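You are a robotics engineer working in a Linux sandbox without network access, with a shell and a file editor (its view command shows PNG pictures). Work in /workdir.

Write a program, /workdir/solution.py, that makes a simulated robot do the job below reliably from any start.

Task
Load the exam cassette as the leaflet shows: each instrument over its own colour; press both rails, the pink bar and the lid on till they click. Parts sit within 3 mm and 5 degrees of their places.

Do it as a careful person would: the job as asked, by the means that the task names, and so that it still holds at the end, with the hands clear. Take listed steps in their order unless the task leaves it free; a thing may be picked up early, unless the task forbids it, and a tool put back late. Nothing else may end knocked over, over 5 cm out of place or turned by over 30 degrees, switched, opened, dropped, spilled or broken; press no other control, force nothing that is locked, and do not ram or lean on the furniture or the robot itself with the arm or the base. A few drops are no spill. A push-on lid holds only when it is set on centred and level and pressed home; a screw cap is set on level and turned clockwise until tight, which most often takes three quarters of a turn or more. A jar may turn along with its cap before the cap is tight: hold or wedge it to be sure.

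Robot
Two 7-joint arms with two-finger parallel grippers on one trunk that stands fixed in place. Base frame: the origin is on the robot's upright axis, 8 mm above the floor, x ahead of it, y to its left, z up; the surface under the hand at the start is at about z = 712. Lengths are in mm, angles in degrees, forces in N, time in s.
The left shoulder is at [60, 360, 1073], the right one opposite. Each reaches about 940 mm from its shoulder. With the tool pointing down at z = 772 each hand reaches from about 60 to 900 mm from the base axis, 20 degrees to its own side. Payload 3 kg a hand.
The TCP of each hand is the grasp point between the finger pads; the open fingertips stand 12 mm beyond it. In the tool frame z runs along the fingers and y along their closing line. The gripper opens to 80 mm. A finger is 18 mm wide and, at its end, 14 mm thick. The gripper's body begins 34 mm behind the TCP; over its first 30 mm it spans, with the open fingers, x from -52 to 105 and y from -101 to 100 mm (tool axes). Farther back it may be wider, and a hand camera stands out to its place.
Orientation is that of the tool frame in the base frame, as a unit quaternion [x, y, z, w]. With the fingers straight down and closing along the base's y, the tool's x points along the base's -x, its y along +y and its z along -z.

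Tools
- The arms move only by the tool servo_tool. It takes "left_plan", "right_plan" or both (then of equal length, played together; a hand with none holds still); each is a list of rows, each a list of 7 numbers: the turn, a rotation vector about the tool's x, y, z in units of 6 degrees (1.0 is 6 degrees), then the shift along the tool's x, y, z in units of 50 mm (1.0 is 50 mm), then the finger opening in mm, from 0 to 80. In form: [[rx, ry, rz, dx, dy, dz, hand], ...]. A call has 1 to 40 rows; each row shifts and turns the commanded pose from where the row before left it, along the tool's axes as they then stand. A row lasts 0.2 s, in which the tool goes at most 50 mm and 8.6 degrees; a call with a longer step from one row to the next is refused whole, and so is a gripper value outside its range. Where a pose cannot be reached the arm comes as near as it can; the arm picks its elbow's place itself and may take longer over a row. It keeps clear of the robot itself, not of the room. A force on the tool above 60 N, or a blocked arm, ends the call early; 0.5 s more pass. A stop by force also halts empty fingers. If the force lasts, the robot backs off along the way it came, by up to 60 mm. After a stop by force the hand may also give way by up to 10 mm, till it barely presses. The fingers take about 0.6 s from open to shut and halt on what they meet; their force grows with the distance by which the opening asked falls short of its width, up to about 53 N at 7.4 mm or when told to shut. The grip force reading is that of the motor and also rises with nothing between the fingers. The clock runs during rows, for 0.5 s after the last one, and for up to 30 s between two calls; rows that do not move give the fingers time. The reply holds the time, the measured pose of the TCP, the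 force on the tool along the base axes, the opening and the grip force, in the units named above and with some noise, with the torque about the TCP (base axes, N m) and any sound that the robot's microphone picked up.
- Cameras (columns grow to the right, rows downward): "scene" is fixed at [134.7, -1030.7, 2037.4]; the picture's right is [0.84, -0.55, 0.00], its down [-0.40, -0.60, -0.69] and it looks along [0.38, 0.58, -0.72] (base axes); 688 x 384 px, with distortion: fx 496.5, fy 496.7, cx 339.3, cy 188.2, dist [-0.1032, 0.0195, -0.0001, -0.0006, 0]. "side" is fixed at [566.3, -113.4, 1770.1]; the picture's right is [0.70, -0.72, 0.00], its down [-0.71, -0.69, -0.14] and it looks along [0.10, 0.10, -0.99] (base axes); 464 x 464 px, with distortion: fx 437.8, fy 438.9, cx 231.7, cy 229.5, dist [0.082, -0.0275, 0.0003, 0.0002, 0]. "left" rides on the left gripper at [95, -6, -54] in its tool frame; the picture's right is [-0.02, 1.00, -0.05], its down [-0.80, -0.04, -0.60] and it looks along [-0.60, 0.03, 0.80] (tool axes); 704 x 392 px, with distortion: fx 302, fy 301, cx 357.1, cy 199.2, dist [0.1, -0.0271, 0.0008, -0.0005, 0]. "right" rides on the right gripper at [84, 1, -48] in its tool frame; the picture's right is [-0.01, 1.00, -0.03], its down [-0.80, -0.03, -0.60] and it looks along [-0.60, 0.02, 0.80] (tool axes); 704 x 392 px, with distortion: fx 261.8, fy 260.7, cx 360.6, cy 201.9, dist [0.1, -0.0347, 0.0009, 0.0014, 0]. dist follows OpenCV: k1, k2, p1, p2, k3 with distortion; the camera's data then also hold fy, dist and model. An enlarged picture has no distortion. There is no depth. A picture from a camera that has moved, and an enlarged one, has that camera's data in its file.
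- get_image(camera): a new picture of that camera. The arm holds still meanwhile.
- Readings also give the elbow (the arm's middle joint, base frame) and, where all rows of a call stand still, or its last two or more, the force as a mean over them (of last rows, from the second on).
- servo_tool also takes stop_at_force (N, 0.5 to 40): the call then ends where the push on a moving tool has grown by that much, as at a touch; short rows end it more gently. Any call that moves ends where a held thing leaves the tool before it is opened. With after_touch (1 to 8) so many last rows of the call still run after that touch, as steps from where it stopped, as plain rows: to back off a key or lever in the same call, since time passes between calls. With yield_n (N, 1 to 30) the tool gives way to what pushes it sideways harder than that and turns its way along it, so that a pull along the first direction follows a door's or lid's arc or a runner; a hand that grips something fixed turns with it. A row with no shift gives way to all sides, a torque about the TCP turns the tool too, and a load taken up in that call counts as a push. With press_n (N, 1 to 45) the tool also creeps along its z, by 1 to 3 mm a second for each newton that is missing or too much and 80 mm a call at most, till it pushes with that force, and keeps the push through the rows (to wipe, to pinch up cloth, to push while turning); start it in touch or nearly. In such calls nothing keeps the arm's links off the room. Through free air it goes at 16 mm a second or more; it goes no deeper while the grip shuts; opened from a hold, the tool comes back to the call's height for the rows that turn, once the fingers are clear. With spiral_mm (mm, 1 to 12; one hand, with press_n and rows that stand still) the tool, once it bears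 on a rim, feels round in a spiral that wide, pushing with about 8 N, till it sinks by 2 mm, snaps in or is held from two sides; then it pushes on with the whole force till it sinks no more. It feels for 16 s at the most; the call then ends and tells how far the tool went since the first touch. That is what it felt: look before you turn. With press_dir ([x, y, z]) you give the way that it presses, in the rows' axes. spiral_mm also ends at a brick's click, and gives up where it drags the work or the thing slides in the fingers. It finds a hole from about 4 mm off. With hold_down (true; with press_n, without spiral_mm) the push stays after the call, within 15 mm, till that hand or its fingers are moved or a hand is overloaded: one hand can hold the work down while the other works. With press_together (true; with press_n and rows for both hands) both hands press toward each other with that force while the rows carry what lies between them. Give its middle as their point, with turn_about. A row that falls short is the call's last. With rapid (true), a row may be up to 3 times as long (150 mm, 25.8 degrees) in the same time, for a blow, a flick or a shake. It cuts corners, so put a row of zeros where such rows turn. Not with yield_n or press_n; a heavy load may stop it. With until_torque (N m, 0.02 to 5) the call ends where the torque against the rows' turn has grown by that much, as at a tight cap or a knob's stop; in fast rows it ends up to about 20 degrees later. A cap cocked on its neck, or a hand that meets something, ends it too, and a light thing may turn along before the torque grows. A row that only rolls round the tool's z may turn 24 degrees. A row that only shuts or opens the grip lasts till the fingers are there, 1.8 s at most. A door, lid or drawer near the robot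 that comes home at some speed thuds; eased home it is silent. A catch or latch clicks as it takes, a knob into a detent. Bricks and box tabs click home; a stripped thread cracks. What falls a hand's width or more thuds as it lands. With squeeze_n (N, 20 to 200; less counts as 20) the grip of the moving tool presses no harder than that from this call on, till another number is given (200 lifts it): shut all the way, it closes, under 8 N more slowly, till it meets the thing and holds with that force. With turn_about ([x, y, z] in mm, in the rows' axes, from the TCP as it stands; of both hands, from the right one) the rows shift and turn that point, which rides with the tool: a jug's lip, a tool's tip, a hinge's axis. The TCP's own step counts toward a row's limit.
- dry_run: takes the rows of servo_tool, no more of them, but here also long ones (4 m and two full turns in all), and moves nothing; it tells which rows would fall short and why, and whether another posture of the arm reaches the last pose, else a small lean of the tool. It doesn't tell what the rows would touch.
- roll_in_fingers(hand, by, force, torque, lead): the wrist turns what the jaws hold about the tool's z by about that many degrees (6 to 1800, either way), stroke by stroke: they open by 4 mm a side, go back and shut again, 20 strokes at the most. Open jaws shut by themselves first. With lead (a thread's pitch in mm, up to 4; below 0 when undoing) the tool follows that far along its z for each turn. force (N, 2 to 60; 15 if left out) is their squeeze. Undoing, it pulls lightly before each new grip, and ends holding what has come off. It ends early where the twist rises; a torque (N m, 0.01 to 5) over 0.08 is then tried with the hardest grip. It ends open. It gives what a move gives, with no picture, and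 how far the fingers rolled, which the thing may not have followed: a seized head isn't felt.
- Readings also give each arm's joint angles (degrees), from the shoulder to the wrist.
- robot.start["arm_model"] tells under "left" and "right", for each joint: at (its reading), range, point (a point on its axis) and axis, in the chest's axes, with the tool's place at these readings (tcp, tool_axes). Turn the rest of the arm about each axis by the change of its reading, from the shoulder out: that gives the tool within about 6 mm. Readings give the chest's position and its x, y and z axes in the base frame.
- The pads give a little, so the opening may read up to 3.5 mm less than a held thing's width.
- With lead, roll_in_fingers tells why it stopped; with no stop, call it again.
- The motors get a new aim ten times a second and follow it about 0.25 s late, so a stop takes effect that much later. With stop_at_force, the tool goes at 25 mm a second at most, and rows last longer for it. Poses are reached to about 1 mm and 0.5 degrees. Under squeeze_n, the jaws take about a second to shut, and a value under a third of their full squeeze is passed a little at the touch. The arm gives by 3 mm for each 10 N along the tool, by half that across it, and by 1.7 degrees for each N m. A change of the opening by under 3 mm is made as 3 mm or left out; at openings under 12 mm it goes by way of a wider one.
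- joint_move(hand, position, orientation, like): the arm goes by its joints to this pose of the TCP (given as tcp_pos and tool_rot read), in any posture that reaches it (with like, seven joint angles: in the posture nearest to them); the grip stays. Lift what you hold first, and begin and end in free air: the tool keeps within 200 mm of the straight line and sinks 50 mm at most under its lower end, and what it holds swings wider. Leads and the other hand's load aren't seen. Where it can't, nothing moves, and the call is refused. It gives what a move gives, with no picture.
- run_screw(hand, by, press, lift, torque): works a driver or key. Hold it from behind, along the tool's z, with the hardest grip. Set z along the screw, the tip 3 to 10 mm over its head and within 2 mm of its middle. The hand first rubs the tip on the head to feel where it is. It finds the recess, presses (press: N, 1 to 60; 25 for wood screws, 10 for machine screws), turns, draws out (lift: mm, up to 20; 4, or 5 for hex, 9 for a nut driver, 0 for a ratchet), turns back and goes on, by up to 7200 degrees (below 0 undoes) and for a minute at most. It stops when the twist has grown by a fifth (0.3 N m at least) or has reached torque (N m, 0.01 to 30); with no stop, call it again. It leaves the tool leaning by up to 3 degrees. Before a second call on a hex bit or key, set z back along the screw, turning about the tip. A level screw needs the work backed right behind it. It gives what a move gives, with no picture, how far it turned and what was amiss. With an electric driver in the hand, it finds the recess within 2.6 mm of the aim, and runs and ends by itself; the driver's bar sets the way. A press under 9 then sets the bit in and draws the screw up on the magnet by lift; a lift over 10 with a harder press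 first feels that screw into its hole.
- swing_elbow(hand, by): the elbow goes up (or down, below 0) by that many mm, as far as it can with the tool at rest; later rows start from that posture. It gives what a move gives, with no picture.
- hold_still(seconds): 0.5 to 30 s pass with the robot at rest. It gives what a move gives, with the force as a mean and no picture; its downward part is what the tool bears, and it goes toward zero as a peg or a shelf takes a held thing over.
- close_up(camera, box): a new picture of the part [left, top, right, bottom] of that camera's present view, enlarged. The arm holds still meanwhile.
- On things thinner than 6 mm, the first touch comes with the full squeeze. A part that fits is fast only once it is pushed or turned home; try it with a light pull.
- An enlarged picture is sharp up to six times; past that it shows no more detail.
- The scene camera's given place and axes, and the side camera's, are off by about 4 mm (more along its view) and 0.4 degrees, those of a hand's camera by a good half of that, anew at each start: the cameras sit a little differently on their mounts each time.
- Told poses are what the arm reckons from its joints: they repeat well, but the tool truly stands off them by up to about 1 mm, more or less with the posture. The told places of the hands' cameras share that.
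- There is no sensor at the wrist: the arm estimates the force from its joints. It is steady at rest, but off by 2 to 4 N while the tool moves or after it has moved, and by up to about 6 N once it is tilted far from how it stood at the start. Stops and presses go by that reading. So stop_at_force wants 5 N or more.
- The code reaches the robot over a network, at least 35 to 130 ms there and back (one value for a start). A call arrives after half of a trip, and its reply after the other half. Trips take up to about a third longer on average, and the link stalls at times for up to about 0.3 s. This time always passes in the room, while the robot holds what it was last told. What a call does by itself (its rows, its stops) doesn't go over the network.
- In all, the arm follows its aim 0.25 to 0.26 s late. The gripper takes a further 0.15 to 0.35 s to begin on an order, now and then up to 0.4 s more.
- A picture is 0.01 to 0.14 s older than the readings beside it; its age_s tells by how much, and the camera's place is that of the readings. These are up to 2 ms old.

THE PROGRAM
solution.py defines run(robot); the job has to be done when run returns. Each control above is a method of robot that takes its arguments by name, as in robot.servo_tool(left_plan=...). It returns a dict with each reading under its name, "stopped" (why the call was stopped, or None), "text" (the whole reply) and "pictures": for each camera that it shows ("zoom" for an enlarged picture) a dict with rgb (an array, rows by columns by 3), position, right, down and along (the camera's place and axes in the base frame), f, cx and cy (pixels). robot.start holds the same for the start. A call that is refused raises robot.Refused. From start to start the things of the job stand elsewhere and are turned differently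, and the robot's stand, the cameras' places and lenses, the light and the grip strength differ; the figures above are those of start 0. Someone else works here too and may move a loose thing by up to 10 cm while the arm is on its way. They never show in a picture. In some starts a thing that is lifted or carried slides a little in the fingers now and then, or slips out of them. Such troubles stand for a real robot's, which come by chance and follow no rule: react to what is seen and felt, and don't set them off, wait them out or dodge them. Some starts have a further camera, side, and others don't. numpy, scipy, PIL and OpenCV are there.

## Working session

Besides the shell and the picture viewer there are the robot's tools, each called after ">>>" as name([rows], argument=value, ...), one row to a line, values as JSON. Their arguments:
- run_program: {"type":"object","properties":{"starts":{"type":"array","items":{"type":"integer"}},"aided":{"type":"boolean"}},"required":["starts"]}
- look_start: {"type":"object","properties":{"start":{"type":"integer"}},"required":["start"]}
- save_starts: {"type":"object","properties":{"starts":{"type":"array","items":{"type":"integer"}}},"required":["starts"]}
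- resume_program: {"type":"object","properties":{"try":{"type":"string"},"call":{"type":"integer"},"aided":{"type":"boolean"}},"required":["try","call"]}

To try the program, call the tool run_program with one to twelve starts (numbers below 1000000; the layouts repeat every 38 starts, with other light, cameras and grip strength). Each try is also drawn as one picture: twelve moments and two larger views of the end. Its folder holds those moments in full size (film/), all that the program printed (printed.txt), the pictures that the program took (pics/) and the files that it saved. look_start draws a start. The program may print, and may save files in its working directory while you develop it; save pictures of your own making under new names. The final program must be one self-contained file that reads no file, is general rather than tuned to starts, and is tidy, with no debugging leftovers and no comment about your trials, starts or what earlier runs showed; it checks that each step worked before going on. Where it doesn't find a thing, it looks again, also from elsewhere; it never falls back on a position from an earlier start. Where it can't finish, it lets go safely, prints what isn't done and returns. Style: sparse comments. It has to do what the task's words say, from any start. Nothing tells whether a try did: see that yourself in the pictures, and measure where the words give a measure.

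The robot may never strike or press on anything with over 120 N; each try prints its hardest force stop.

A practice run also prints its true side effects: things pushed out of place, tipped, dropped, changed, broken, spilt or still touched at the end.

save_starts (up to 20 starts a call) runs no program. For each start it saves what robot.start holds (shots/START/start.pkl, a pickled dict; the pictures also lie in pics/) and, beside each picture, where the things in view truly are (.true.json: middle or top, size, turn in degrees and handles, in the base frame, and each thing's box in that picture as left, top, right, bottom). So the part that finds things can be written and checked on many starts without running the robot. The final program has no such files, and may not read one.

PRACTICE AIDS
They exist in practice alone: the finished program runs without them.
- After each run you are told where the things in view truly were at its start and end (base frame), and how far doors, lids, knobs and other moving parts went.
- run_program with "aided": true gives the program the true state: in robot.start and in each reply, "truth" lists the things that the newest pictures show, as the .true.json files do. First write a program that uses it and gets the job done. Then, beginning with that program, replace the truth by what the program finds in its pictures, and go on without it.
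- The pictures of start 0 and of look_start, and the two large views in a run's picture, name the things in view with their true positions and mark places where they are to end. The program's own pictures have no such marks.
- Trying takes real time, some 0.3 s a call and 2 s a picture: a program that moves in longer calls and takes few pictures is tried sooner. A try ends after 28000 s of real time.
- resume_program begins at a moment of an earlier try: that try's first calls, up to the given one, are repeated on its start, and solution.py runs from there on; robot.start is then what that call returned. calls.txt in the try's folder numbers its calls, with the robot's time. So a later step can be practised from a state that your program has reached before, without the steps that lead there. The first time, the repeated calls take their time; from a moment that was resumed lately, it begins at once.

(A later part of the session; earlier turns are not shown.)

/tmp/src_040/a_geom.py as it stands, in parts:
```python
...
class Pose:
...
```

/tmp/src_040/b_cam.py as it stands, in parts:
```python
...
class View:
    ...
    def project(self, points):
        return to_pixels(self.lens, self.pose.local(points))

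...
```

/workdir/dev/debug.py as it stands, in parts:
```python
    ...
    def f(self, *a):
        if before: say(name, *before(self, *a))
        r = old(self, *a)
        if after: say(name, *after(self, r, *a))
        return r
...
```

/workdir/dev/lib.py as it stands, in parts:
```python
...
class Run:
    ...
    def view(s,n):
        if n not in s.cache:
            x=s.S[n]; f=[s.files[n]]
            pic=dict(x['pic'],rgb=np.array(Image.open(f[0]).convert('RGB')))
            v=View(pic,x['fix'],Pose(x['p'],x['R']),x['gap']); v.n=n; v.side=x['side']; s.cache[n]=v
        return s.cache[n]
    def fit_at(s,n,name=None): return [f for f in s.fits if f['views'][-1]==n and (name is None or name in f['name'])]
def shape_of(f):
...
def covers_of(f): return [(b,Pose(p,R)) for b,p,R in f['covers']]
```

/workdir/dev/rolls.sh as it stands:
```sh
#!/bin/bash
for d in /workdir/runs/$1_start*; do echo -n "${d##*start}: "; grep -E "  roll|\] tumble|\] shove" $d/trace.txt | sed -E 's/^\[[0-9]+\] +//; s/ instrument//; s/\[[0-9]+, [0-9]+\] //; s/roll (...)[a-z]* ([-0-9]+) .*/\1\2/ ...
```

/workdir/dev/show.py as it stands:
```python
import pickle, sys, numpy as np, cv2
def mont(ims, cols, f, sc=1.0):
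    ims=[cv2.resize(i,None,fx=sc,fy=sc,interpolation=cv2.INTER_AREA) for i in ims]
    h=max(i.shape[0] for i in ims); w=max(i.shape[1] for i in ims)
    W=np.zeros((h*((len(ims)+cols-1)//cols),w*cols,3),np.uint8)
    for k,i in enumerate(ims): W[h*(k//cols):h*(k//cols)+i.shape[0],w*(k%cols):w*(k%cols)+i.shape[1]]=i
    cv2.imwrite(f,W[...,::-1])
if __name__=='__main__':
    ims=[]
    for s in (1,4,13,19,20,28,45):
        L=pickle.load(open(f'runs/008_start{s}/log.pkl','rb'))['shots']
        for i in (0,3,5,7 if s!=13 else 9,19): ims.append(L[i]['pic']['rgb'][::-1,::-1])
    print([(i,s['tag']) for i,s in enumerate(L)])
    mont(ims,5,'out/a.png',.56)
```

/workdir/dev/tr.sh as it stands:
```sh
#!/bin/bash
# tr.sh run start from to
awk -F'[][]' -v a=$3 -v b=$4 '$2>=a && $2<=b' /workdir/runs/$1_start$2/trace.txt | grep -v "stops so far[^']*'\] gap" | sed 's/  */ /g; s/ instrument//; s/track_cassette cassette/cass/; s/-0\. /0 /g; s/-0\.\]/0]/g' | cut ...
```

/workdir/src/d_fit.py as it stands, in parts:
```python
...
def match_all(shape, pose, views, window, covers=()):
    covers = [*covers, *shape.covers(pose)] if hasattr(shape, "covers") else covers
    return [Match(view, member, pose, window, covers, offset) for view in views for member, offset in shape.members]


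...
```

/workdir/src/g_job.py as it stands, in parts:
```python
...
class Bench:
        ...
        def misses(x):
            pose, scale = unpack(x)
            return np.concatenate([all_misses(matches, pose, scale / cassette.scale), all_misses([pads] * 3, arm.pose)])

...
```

>>> run_program(starts=[201,204,189,159,202], aided=true)

```text
start 201: the program ran to its end; ended at 821 s after 539 calls; force stops 0; side effects: none; picture: runs/043_start201/film.png
truly, at the start (base frame, mm): mouth mirror middle [777.0, 207.0, 741.0], turned -92.0 degrees; sickle explorer middle [770.0, 300.0, 741.0], turned -92.0 degrees; pocket gauge middle [764.0, 145.0, 741.0], turned -92.0 degrees; gum curette middle [771.0, 331.0, 741.0], turned -92.0 degrees; spoon excavator middle [769.0, 269.0, 741.0], turned -92.0 degrees; amalgam packer middle [765.0, 176.0, 741.0], turned -92.0 degrees; liner applicator middle [772.0, 361.0, 741.0], turned -92.0 degrees; composite paddle middle [767.0, 238.0, 741.0], turned -92.0 degrees; notched rail middle [615.0, -249.0, 737.0], turned 88.0 degrees; notched rail middle [660.0, -250.0, 737.0], turned -92.0 degrees; hold-down bar middle [551.0, 34.0, 726.0], turned -91.0 degrees; slotted cassette lid middle [793.0, -255.0, 741.0], turned -92.0 degrees; cassette set-up board middle [750.0, -1.0, 733.0], turned -92.0 degrees; exam cassette middle [773.0, -1.0, 746.0], turned -92.0 degrees
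truly, at the end (base frame, mm): sickle explorer middle [774.0, 54.0, 744.0], turned -92.0 degrees; pocket gauge middle [774.0, 31.0, 744.0], turned -92.0 degrees; gum curette middle [773.0, 9.0, 744.0], turned -92.0 degrees; spoon excavator middle [771.0, -14.0, 744.0], turned -92.0 degrees; amalgam packer middle [771.0, -36.0, 744.0], turned -92.0 degrees; liner applicator middle [770.0, -58.0, 744.0], turned -92.0 degrees; composite paddle middle [769.0, -81.0, 744.0], turned -92.0 degrees; notched rail middle [732.0, -1.0, 741.0], turned 88.0 degrees; notched rail middle [811.0, -4.0, 741.0], turned -92.0 degrees; slotted cassette lid middle [771.0, -2.0, 770.0], turned -92.0 degrees
[90] Trying again: drop.
[158] Trying again: drop.
[447] Trying again: the pink bar slipped out.
[533] The cassette is loaded and closed.

start 204: the program ran to its end; ended at 920 s after 556 calls; force stops 0; side effects: none; picture: runs/043_start204/film.png
truly, at the start (base frame, mm): mouth mirror middle [789.0, 225.0, 749.0], turned -81.0 degrees; sickle explorer middle [764.0, 317.0, 749.0], turned -81.0 degrees; pocket gauge middle [788.0, 161.0, 749.0], turned -81.0 degrees; gum curette middle [755.0, 379.0, 749.0], turned 99.0 degrees; spoon excavator middle [769.0, 286.0, 749.0], turned -81.0 degrees; amalgam packer middle [784.0, 192.0, 749.0], turned -81.0 degrees; liner applicator middle [760.0, 348.0, 749.0], turned 99.0 degrees; composite paddle middle [774.0, 254.0, 749.0], turned -81.0 degrees; notched rail middle [706.0, -259.0, 746.0], turned -79.0 degrees; notched rail middle [759.0, -255.0, 746.0], turned -81.0 degrees; hold-down bar middle [640.0, 54.0, 742.0], turned 88.0 degrees; slotted cassette lid middle [893.0, -234.0, 750.0], turned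 -81.0 degrees; cassette set-up board middle [802.0, 12.0, 742.0], turned -81.0 degrees; exam cassette middle [825.0, 16.0, 755.0], turned -81.0 degrees
truly, at the end (base frame, mm): mouth mirror middle [789.0, 225.0, 749.0], turned -81.0 degrees; sickle explorer middle [764.0, 317.0, 749.0], turned -81.0 degrees; pocket gauge middle [788.0, 161.0, 749.0], turned -81.0 degrees; gum curette middle [755.0, 379.0, 749.0], turned 99.0 degrees; spoon excavator middle [769.0, 286.0, 749.0], turned -81.0 degrees; amalgam packer middle [784.0, 192.0, 749.0], turned -81.0 degrees; liner applicator middle [760.0, 348.0, 749.0], turned 99.0 degrees; composite paddle middle [774.0, 254.0, 749.0], turned -81.0 degrees; notched rail middle [746.0, -1.0, 751.0], turned -82.0 degrees; notched rail middle [739.0, -268.0, 746.0], turned -81.0 degrees; hold-down bar middle [628.0, 209.0, 742.0], turned 99.0 degrees; slotted cassette lid middle [893.0, -234.0, 750.0], turned -81.0 degrees
[89] Trying again: drop.
[148] Trying again: the rail does not go on.
[195] Trying again: the rail does not go on.
[244] Trying again: the rail does not go on.
[295] Trying again: the rail does not go on.
[341] Trying again: the rail does not go on.
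[390] Trying again: the rail does not go on.
[439] Trying again: the rail does not go on.
[487] Trying again: the rail does not go on.
[538] Trying again: the rail does not go on.
[548] Stopped: a step kept failing. Not done: rail, rail, red instrument, orange instrument, yellow instrument, green instrument, blue instrument, purple instrument, black instrument, white instrument, pink bar, lid.

start 189: the program ran to its end; ended at 1386 s after 875 calls; force stops 0; side effects: none; picture: runs/043_start189/film.png
truly, at the start (base frame, mm): mouth mirror middle [794.0, 24.0, 741.0], turned -93.0 degrees; sickle explorer middle [789.0, 117.0, 741.0], turned -93.0 degrees; pocket gauge middle [780.0, -37.0, 741.0], turned -93.0 degrees; gum curette middle [791.0, 148.0, 741.0], turned 87.0 degrees; spoon excavator middle [787.0, 86.0, 741.0], turned -93.0 degrees; amalgam packer middle [782.0, -6.0, 741.0], turned -93.0 degrees; liner applicator middle [793.0, 179.0, 741.0], turned 87.0 degrees; composite paddle middle [785.0, 55.0, 741.0], turned -93.0 degrees; notched rail middle [613.0, -442.0, 738.0], turned 83.0 degrees; notched rail middle [665.0, -432.0, 738.0], turned -93.0 degrees; hold-down bar middle [568.0, -138.0, 726.0], turned 86.0 degrees; slotted cassette lid middle [798.0, -440.0, 742.0], turned -93.0 degrees; exam cassette middle [785.0, -185.0, 746.0], turned -93.0 degrees; cassette set-up board middle [762.0, -184.0, 734.0], turned -93.0 degrees
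truly, at the end (base frame, mm): sickle explorer middle [787.0, -130.0, 745.0], turned -93.0 degrees; pocket gauge middle [788.0, -152.0, 745.0], turned -93.0 degrees; gum curette middle [784.0, -175.0, 745.0], turned 87.0 degrees; spoon excavator middle [784.0, -197.0, 745.0], turned -94.0 degrees; amalgam packer middle [782.0, -219.0, 745.0], turned -93.0 degrees; liner applicator middle [780.0, -242.0, 745.0], turned 86.0 degrees; notched rail middle [824.0, -188.0, 741.0], turned 87.0 degrees; notched rail middle [744.0, -183.0, 741.0], turned -93.0 degrees; slotted cassette lid middle [784.0, -186.0, 771.0], turned -93.0 degrees
[85] Trying again: drop.
[151] Trying again: the rail does not go on.
[196] Trying again: the rail does not go on.
[248] Trying again: the rail does not go on.
[350] Trying again: drop.
[400] Trying again: drop.
[445] Trying again: drop.
[455] Trying again: the yellow instrument is no longer where it was.
[791] Trying again: drop.
[869] The cassette is loaded and closed.

start 159: the program ran to its end; ended at 1022 s after 633 calls; force stops 0; side effects: ic lid on the floor; picture: runs/043_start159/film.png
truly, at the start (base frame, mm): mouth mirror middle [791.0, 315.0, 732.0], turned -88.0 degrees; sickle explorer middle [776.0, 444.0, 732.0], turned 92.0 degrees; pocket gauge middle [782.0, 250.0, 732.0], turned -88.0 degrees; gum curette middle [777.0, 412.0, 732.0], turned -88.0 degrees; spoon excavator middle [778.0, 379.0, 732.0], turned -88.0 degrees; amalgam packer middle [781.0, 282.0, 732.0], turned -88.0 degrees; liner applicator middle [775.0, 476.0, 732.0], turned -88.0 degrees; composite paddle middle [779.0, 347.0, 732.0], turned -88.0 degrees; notched rail middle [653.0, -174.0, 728.0], turned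 92.0 degrees; notched rail middle [700.0, -172.0, 728.0], turned -88.0 degrees; hold-down bar middle [658.0, 80.0, 724.0], turned 86.0 degrees; slotted cassette lid middle [840.0, -168.0, 733.0], turned -88.0 degrees; exam cassette middle [802.0, 96.0, 738.0], turned -88.0 degrees; cassette set-up board middle [777.0, 96.0, 724.0], turned -88.0 degrees
truly, at the end (base frame, mm): mouth mirror middle [679.0, 176.0, 736.0], turned -89.0 degrees; sickle explorer middle [670.0, 152.0, 736.0], turned 91.0 degrees; pocket gauge middle [669.0, 128.0, 736.0], turned -89.0 degrees; gum curette middle [670.0, 105.0, 736.0], turned -89.0 degrees; spoon excavator middle [671.0, 81.0, 736.0], turned -89.0 degrees; amalgam packer middle [672.0, 58.0, 736.0], turned -89.0 degrees; liner applicator middle [672.0, 34.0, 736.0], turned -89.0 degrees; composite paddle middle [673.0, 10.0, 736.0], turned -89.0 degrees; notched rail middle [628.0, 92.0, 732.0], turned 91.0 degrees; notched rail middle [712.0, 94.0, 732.0], turned -89.0 degrees; hold-down bar middle [670.0, 93.0, 748.0], turned 91.0 degrees; slotted cassette lid middle [459.0, -450.0, 5.0], turned 90.0 degrees
[89] Trying again: drop.
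[132] Trying again: drop.
[177] Trying again: drop.
[222] Trying again: drop.
[459] Trying again: drop.
[517] Trying again: drop.
[625] Stopped: the lid is not to be seen. Not done: lid.

start 202: the program ran to its end; ended at 1539 s after 983 calls; force stops 0; side effects: none; picture: runs/043_start202/film.png
truly, at the start (base frame, mm): mouth mirror middle [792.0, 94.0, 747.0], turned -90.0 degrees; sickle explorer middle [782.0, 224.0, 747.0], turned -90.0 degrees; pocket gauge middle [781.0, 29.0, 747.0], turned -90.0 degrees; gum curette middle [782.0, 257.0, 747.0], turned 90.0 degrees; spoon excavator middle [782.0, 159.0, 747.0], turned -90.0 degrees; amalgam packer middle [781.0, 62.0, 747.0], turned -90.0 degrees; liner applicator middle [782.0, 192.0, 747.0], turned -90.0 degrees; composite paddle middle [782.0, 127.0, 747.0], turned -90.0 degrees; notched rail middle [631.0, -396.0, 743.0], turned 89.0 degrees; notched rail middle [683.0, -391.0, 743.0], turned -90.0 degrees; hold-down bar middle [626.0, 13.0, 739.0], turned -104.0 degrees; slotted cassette lid middle [823.0, -391.0, 748.0], turned -90.0 degrees; exam cassette middle [795.0, -125.0, 753.0], turned -90.0 degrees; cassette set-up board middle [770.0, -125.0, 739.0], turned -90.0 degrees
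truly, at the end (base frame, mm): mouth mirror middle [677.0, -41.0, 751.0], turned 90.0 degrees; sickle explorer middle [666.0, -65.0, 751.0], turned -90.0 degrees; pocket gauge middle [667.0, -89.0, 751.0], turned -90.0 degrees; gum curette middle [667.0, -113.0, 751.0], turned 90.0 degrees; spoon excavator middle [666.0, -137.0, 751.0], turned -90.0 degrees; amalgam packer middle [667.0, -160.0, 751.0], turned -90.0 degrees; liner applicator middle [667.0, -183.0, 751.0], turned -90.0 degrees; composite paddle middle [666.0, -207.0, 751.0], turned -90.0 degrees; notched rail middle [708.0, -124.0, 747.0], turned 90.0 degrees; notched rail middle [625.0, -125.0, 747.0], turned -90.0 degrees; hold-down bar middle [666.0, -124.0, 763.0], turned -90.0 degrees; slotted cassette lid middle [682.0, -155.0, 784.0], turned -91.0 degrees; exam cassette middle [666.0, -124.0, 753.0], turned -90.0 degrees
[90] Trying again: drop.
[145] Trying again: the rail sits badly in the fingers.
[190] Trying again: the rail does not go on.
[239] Trying again: the rail does not go on.
[324] Trying again: drop.
[389] Trying again: drop.
[436] Trying again: drop.
[552] Trying again: drop.
[795] Trying again: drop.
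[841] Trying again: the lid is no longer where it was.
[863] Trying again: drop.
[975] Stopped: the lid is not to be seen. Not done: lid.
```

```bash
cd /workdir/dev; export OMP_NUM_THREADS=1; ./tr.sh 043 204 88 175 120 | grep -v "fit cass\|settle"; echo; ./tr.sh 043 159 512 545 150| grep -v "fit cass\|settle"; echo;  ./tr.sh 043 202 794 885 150| grep -v "settle\|press\|text\|pink"
```

```text
[88] ## DROP rail [ -3.3 -83.5 58.7] yaw 180 tilt 1
[89] fingers right 30 30.4 [-0.4 0.1 -0.1] [ 0.2 0.1 -0.3]
[89] ## Trying again: drop.
[93] fetch_cassette True [ -2.2 -125. 0. ] yaw 0 tilt 0
[97] fit inspect rail [95, 97] 0.53 x25 [ 0.2 -1.7 3.1] [90.8 -1.1 1.4]
[97] fit inspect rail [95, 97] 0.52 x1 [-0.4 -0.3 0.3] [-0.8 -0.3 -0.7]
[117] fit inspect rail [115, 117] 0.89 x1 [ 1.6 0.9 -0.8] [ 0.3 0.1 -0.8]
[117] fit inspect rail [115, 117] 0.89 x1 [ 0.1 0.1 -0.1] [ 0.4 0 0. ]
[117] seat_under rail False [259.9 -24.5 -4.7] [ 0.7 0.1 -0.2]
[117] pick rail [ 257.8 -107. 8.2] yaw 180 tilt 1 strain 0.0 right lean 0 yaw 99 at [0 0. 7.2]
[119] fit pick rail [119] 0.91 x1 [ 0.3 -0.3 0. ] [0 0 0]
[120] feel right pick 0.2 [ 0.3 0 0.2]
[121] feel right pick -0.2 [-0.6 0 -0.2]
[122] fingers right 0 10.6 [ 0.3 -0.1 -0.7] [ 0. 0 -0.5]
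[124] fit check_hold rail [124] 0.62 x30 [ 0.8 -0.2 0.1] [ 0. -0.4 0.2]
[128] feel right set_on 8.4 STOP [0.1 1.2 8.4]
[130] fit check_hold rail [130] 0.68 x30 [-0.3 0.2 0.1] [ 0. 0.2 -0.1]
[132] feel right set_on 8.4 STOP [-0.7 -0.1 8.4]
[134] fit check_hold rail [134] 0.68 x30 [ 0.4 -0.1 -0.5] [ 0. -0.3 0 ]
[136] feel right set_on 14.2 STOP [-0.1 -0.1 14.2]
[138] fit check_hold rail [138] 0.68 x30 [-0.7 0.1 0.3] [0 2.6 0 ]
[140] feel right set_on 8.0 STOP [-0.5 0.7 8. ]
[142] fit check_hold rail [142] 0.67 x30 [ 0.1 0 0.3] [ 0. 0 -0.1]
[144] feel right set_on 8.5 STOP [-0.1 0. 8.5]
[146] fit check_hold rail [146] 0.73 x30 [0.1 0. 0. ] [ 0.1 -0.1 0 ]
[148] feel right set_on 7.8 STOP [-0.6 1.2 7.8]
[148] ## Trying again: the rail does not go on.
[150] fit check_hold rail [150] 0.89 x1 [ 0.2 -0.3 -0.3] [-0.1 0.1 0.2]
[152] feel right put_down 5.0 STOP [-0.1 1.2 5. ]
[152] let_go rail [ 267.3 -127.8 8.1] yaw 180 tilt 0
[153] fingers right 24.6 24.6 [ 0.4 0.9 -0.1] [0. 0. 0.]
[158] fetch_cassette True [ -2.3 -124.9 0 ] yaw 0 tilt 0
[162] fit inspect rail [160, 162] 0.90 x1 [-1.1 1.1 0.2] [0.3 0.1 0. ]
[162] fit inspect rail [160, 162] 0.91 x1 [ 0. 0.1 -0.1] [0.4 0. 0. ]
[162] seat_under rail False [270.7 35.2 -4.7] [ 0.7 0.2 -0.2]
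[162] pick rail [ 268.4 -128.9 8.2] yaw 180 tilt 1 strain 0.0 right lean 0 yaw 99 at [0 0. 7.2]
[164] fit pick rail [164] 0.91 x1 [ 0.4 -0.1 0. ] [0 0 0.]
[165] feel right pick -0.3 [-0.3 -0.4 -0.3]
[166] feel right pick -0.0 [-0.2 0.2 0 ]
[167] fingers right 0 10.5 [0.1 0. 0. ] [0 0 -0.5]
[169] fit check_hold rail [169] 0.74 x30 [ 0.1 -0.1 -0.2] [ 0.1 -0.4 0. ]
[173] feel right set_on 8.3 STOP [-0.1 0.8 8.3]
[175] fit check_hold rail [175] 0.69 x30 [-0.2 0 0.1] [0 0.1 0.1]

[512] feel right pick -0.1 [-0.1 -0.2 -0.1]
[513] feel right pick 0.6 [-0.4 0 0.6]
[515] fingers right 0 54.7 [0 0.1 0 ] [0. 0. 0.]
[516] ## DROP lid [100. -69.9 93.9] yaw -90 tilt 0
[517] fingers right 30 54.7 [ 0.1 0.1 -0.1] [0. 0. 0.]
[517] ## Trying again: drop.
[525] fit inspect lid [523, 525] 0.31 x7 [123.9 38.8 4.8] [ 8. -1.5 0.1]
[536] text right ['heard: thud'] gap 79.8
[543] fit inspect lid [541, 543] 0.26 x3 [ -9.3 -152.3 -28.9] [ 13.7 30.9 -37.8]

[795] fingers right 30 29.8 [0.1 0. 0.1] [0. 0. 0.]
[795] ## Trying again: drop.
[799] fit cass [799] 0.64 x1 [-0.1 -0.2 0. ] [0. 0. 0.]
[799] fetch_cassette True [ -0.2 -128.2 0. ] yaw 0 tilt 0
[803] fit cass [801, 803] 0.65 x1 [-0.1 -0.1 0. ] [ 0. 0 0.]
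[806] feel right pick 0.8 [-0.3 -0.4 0.8]
[807] feel right pick -0.3 [ 0.5 1. -0.3]
[808] fingers right 0 12.7 [0 0 -0.1] [0. 0. 0.]
[810] fit cass [810] 0.83 x1 [-0.2 0 0. ] [ 0. 0 0]
[812] feel right set_on 5.5 STOP [0.4 0.5 5.5]
[816] fingers right 22.7 22.7 [-0.1 0 0. ] [ 0. 0. -0.5]
[821] fit cass [819, 821] 0.67 x1 [0.1 0. 0. ] [ 0. 0 0.]
[823] feel right touch 4.8 STOP [-0.8 -0.1 4.8]
[833] fit cass [831, 833] 0.67 x1 [ 0. -0.2 0. ] [ 0. 0 0]
[837] fit inspect lid [835, 837] 0.92 x1 [ 1.2 -0.3 0.8] [-0.4 0.3 -1.3]
[837] seat_under lid False [267.4 155.5 -29.8] [-0.4 0.3 -0.4]
[839] fit cass [839] 0.72 x1 [0.2 0.3 0. ] [0 0 -0.1]
[839] fetch_cassette True [ -0.1 -128.1 0. ] yaw 0 tilt 0
[839] pick lid [266. 29.1 19.5] yaw 270 tilt 0 strain 0.0 right lean 0 yaw 0 at [ 0. 0 5.7]
[841] fit pick lid [841] 0.04 x1 [-0.8 -1.6 0 ] [ 0. 0. 0]
[841] ## Trying again: the lid is no longer where it was.
[845] fit cass [845] 0.67 x1 [-0.2 0.2 0. ] [ 0. 0 0.]
[845] fetch_cassette True [ -0.3 -127.8 0. ] yaw 0 tilt 0
[849] fit inspect lid [847, 849] 0.86 x2 [59.2 2.1 0.3] [0 -0.1 -0.9]
[853] fit inspect lid [851, 853] 0.92 x1 [ 0.3 -0.1 0.2] [0 0. 0.]
[853] seat_under lid False [269. 95.7 -29.6] [-0.4 0.2 -1.2]
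[855] fit cass [855] 0.64 x1 [ 0.1 -0.1 0. ] [0 0 0]
[855] fetch_cassette True [ -0.2 -127.9 0. ] yaw 0 tilt 0
[855] pick lid [268.1 -30.3 19.8] yaw 269 tilt 0 strain 0.0 right lean 0 yaw -1 at [ 0. 0 5.7]
[857] fit pick lid [857] 0.82 x1 [0.1 0.4 0. ] [ 0. 0. 0]
[858] feel right pick -0.6 [ 0.3 0.8 -0.7]
[859] feel right pick 0.7 [-0.7 -0.2 0.7]
[861] fingers right 0 55.0 [-0.6 0. -0.3] [0.1 0.1 0. ]
[862] ## DROP lid [ 26.7 -117.2 94.8] yaw -90 tilt 0
[863] fingers right 30 55.0 [-0.1 0 -0.1] [0. 0. 0.]
[863] ## Trying again: drop.
[869] fit cass [867, 869] 0.10 x1 [-1.7 2.7 0. ] [0. 0. 1.6]
[869] fit inspect lid [867, 869] 0.17 x3 [-1.9 0.3 3.9] [-2.6 -5.5 0.9]
```

```bash
cd /workdir/dev; export OMP_NUM_THREADS=1; for s in 189 202; do ./tr.sh 043 $s 84 330 120 | grep "DROP\|inspect\|##\|\] pick" | awk '!/inspect rail.* 0\.[89]/'; done; cat > t7.py <<'E'
from lib import *
ims=[]
for a in sys.argv[2:]:
  st,n=map(int,a.split(':')); r=Run(sys.argv[1],st); f=[f for f in r.fit_at(n) if f['name']!='cassette'][0]; c=shape_of(f); P=Pose(*f['pose'])
  for n in f['views']:
    v=r.view(n); im=cv2.resize(v.lens['rgb'],None,fx=2,fy=2)
    for m in match_all(c,P,[v],.8,covers_of(f)):
        h=np.zeros(len(m.found),bool); h[m.found]=abs(m.misses(P))<np.maximum(.5,m.pixel[m.found])
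        for a,ok,fo in zip(v.project(P(m.points)),h,m.found): cv2.circle(im,tuple(((a+.5)*2).astype(int)),1,(255,255,0) if ok else (255,0,255) if fo else (255,0,0),-1)
    u=int(np.clip(v.project(P.p)[0]*2,140,1260)); ims.append(im[:700,u-140:u+140])
mont(ims,6,'/workdir/out/a.png',1)
E
python3 t7.py 043 204:97 189:93 202:98
```

```text
[84] ## DROP rail [114. -92.7 58.6] yaw 180 tilt 0
[85] ## Trying again: drop.
[93] fit inspect rail [91, 93] 0.25 x1 [-0.3 -5.5 11.2] [-4.4 -4.2 -0.4]
[113] pick rail [ 266. -156.6 8.4] yaw 177 tilt 0 strain 0.0 right lean 0 yaw 83 at [ 0. 0 7.2]
[151] ## Trying again: the rail does not go on.
[165] pick rail [ 264.6 -162. 8.6] yaw 180 tilt 0 strain 0.0 right lean 0 yaw 86 at [0 0 7.2]
[196] ## Trying again: the rail does not go on.
[210] pick rail [ 263.8 -162. 8.8] yaw 180 tilt 0 strain 0.0 right lean 0 yaw 87 at [0 0 7.2]
[248] ## Trying again: the rail does not go on.
[262] pick rail [ 264.4 -161.6 8.6] yaw 180 tilt 0 strain 0.0 right lean 0 yaw 86 at [ 0. 0 7.2]
[312] fit inspect rail [310, 312] 0.79 x30 [135. -11.3 2.8] [ 0.1 0.6 -0.4]
[316] fit inspect rail [314, 316] 0.74 x12 [-8.3 1.2 -1.1] [-1.2 16.7 -2.7]
[316] pick rail [ 84.4 -54.8 40.3] yaw 174 tilt 17 strain 0.0 right lean 17 yaw 81 at [-22.6 0 7.2]
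[89] ## DROP rail [ 73.3 -92.4 59.8] yaw 180 tilt 1
[90] ## Trying again: drop.
[98] fit inspect rail [96, 98] 0.52 x25 [-2.1 -0.7 30.5] [-177.2 0.4 23.1]
[98] fit inspect rail [96, 98] 0.52 x1 [ 0.1 0 0 ] [-0.1 0 0 ]
[118] pick rail [ 271.4 -163.5 9.4] yaw 179 tilt 1 strain 0.0 right lean 0 yaw 89 at [0. 0. 7.2]
[145] ## Trying again: the rail sits badly in the fingers.
[159] pick rail [ 276.4 -170. 9.6] yaw 180 tilt 1 strain 0.0 right lean 0 yaw 90 at [0 0 7.2]
[190] ## Trying again: the rail does not go on.
[204] fit inspect rail [202, 204] 0.79 x1 [0 0. 0] [0.1 0. 0. ]
[204] pick rail [ 276.3 -171. 9.4] yaw 179 tilt 2 strain 0.0 right lean 0 yaw 89 at [ 0. 0 7.2]
[239] ## Trying again: the rail does not go on.
[253] pick rail [ 275.5 -169.9 9.4] yaw 180 tilt 1 strain 0.0 right lean 0 yaw 90 at [0. 0. 7.2]
[299] fit inspect rail [297, 299] 0.72 x1 [ 3. -5.8 5. ] [-1.2 -0.2 -0.2]
[309] fit inspect rail [307, 309] 0.75 x1 [ 3. -5.7 4.1] [-1. -0.3 -0.1]
[317] pick rail [ 41.4 -53.6 34.3] yaw 179 tilt 12 strain 0.0 right lean 12 yaw 89 at [-47.4 0. 7.2]
[323] ## DROP rail [ 1.9 -166.6 60.6] yaw 180 tilt 0
[324] ## Trying again: drop.
```

View /workdir/out/a.png

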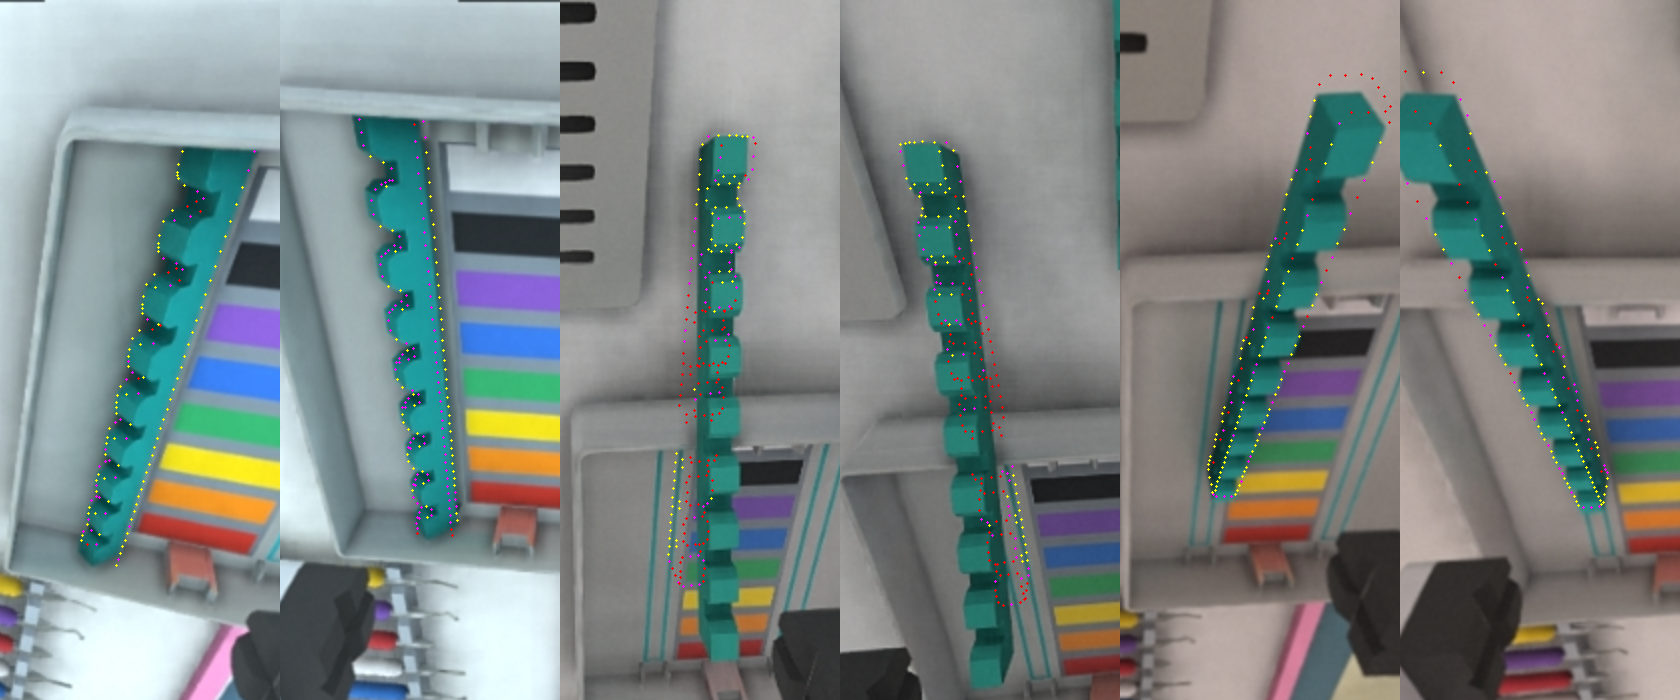

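```bash
cd /workdir; ls; ls runs | tail -8; wc -l src/*.py; cat mk.sh; cat dev/x_drop.py; cat dev/all.sh; cat dev/tr.sh
```

```text
dev
mk.sh
old
out
pics
runs
shots
solution.py
src
start0
042_start189
042_start201
042_start204
043_start159
043_start189
043_start201
043_start202
043_start204
  118 src/a_geom.py
   81 src/b_cam.py
  167 src/c_arm.py
  141 src/d_fit.py
  323 src/e_parts.py
   82 src/f_find.py
  702 src/g_job.py
 1614 total
#!/bin/bash
cd /workdir
if [ "$1" = final ]; then cat src/*.py > solution.py; else cat src/*.py dev/debug.py "$@" > solution.py; fi
python3 -c "import ast;ast.parse(open('solution.py').read())" && wc -l solution.py
DROPS = {}
def _hover(self, arm, seat, height, old=Job.hover):
    part = arm.load
    if id(part) not in DROPS:
        rng = np.random.default_rng(CALLS[0] + int(self.home.p[0])); t = DROPS[id(part)] = rng.uniform(0.2, 1)
        if rng.uniform() < (0.85 if part.clicks else 0.12) or part.name[:3] == 'red':
            goal = arm.raised(self.cassette.pose * seat * arm.hold.inv() + Z * height, self.floor); way = arm.path(arm.raised(arm.pose, self.floor), goal, 5)
            self.go(arm, way[int(t * len(way))] if part.name[:3] != 'red' else min(way, key=lambda w: abs(self.cassette.pose.local(w(arm.hold.p))[0] + 112 * part.scale))); say('## DROP', part.name, _loc(self, arm.pose * arm.hold))
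            arm.fingers(30); part.pose = level((*(arm.pose * arm.hold).p[:2], part.pose.p[2]), heading((arm.pose * arm.hold).x)); raise Mishap('drop')
    return old(self, arm, seat, height)
Job.hover = _hover
#!/bin/bash
python3 rep.py $1 | grep -v "feel .* touch" | sed -E 's/ unseen 0//; s/ home.*//; s/ +/ /g' | tr '\n' ' ' | sed 's/== [0-9]*_start/\n/g'; echo; ./rolls.sh $1 | sed -E 's/ ?[a-z]{3}-?(0|5|10) / /g; s/ ?[a-z]{3}-?(0|5|10) / /g; s/ +/ /g' | grep -vE '^[0-9]+: $'
#!/bin/bash
# tr.sh run start from to
awk -F'[][]' -v a=$3 -v b=$4 '$2>=a && $2<=b' /workdir/runs/$1_start$2/trace.txt | grep -v "stops so far[^']*'\] gap" | sed 's/  */ /g; s/ instrument//; s/track_cassette cassette/cass/; s/-0\. /0 /g; s/-0\.\]/0]/g' | cut -c1-${5:-150}
```

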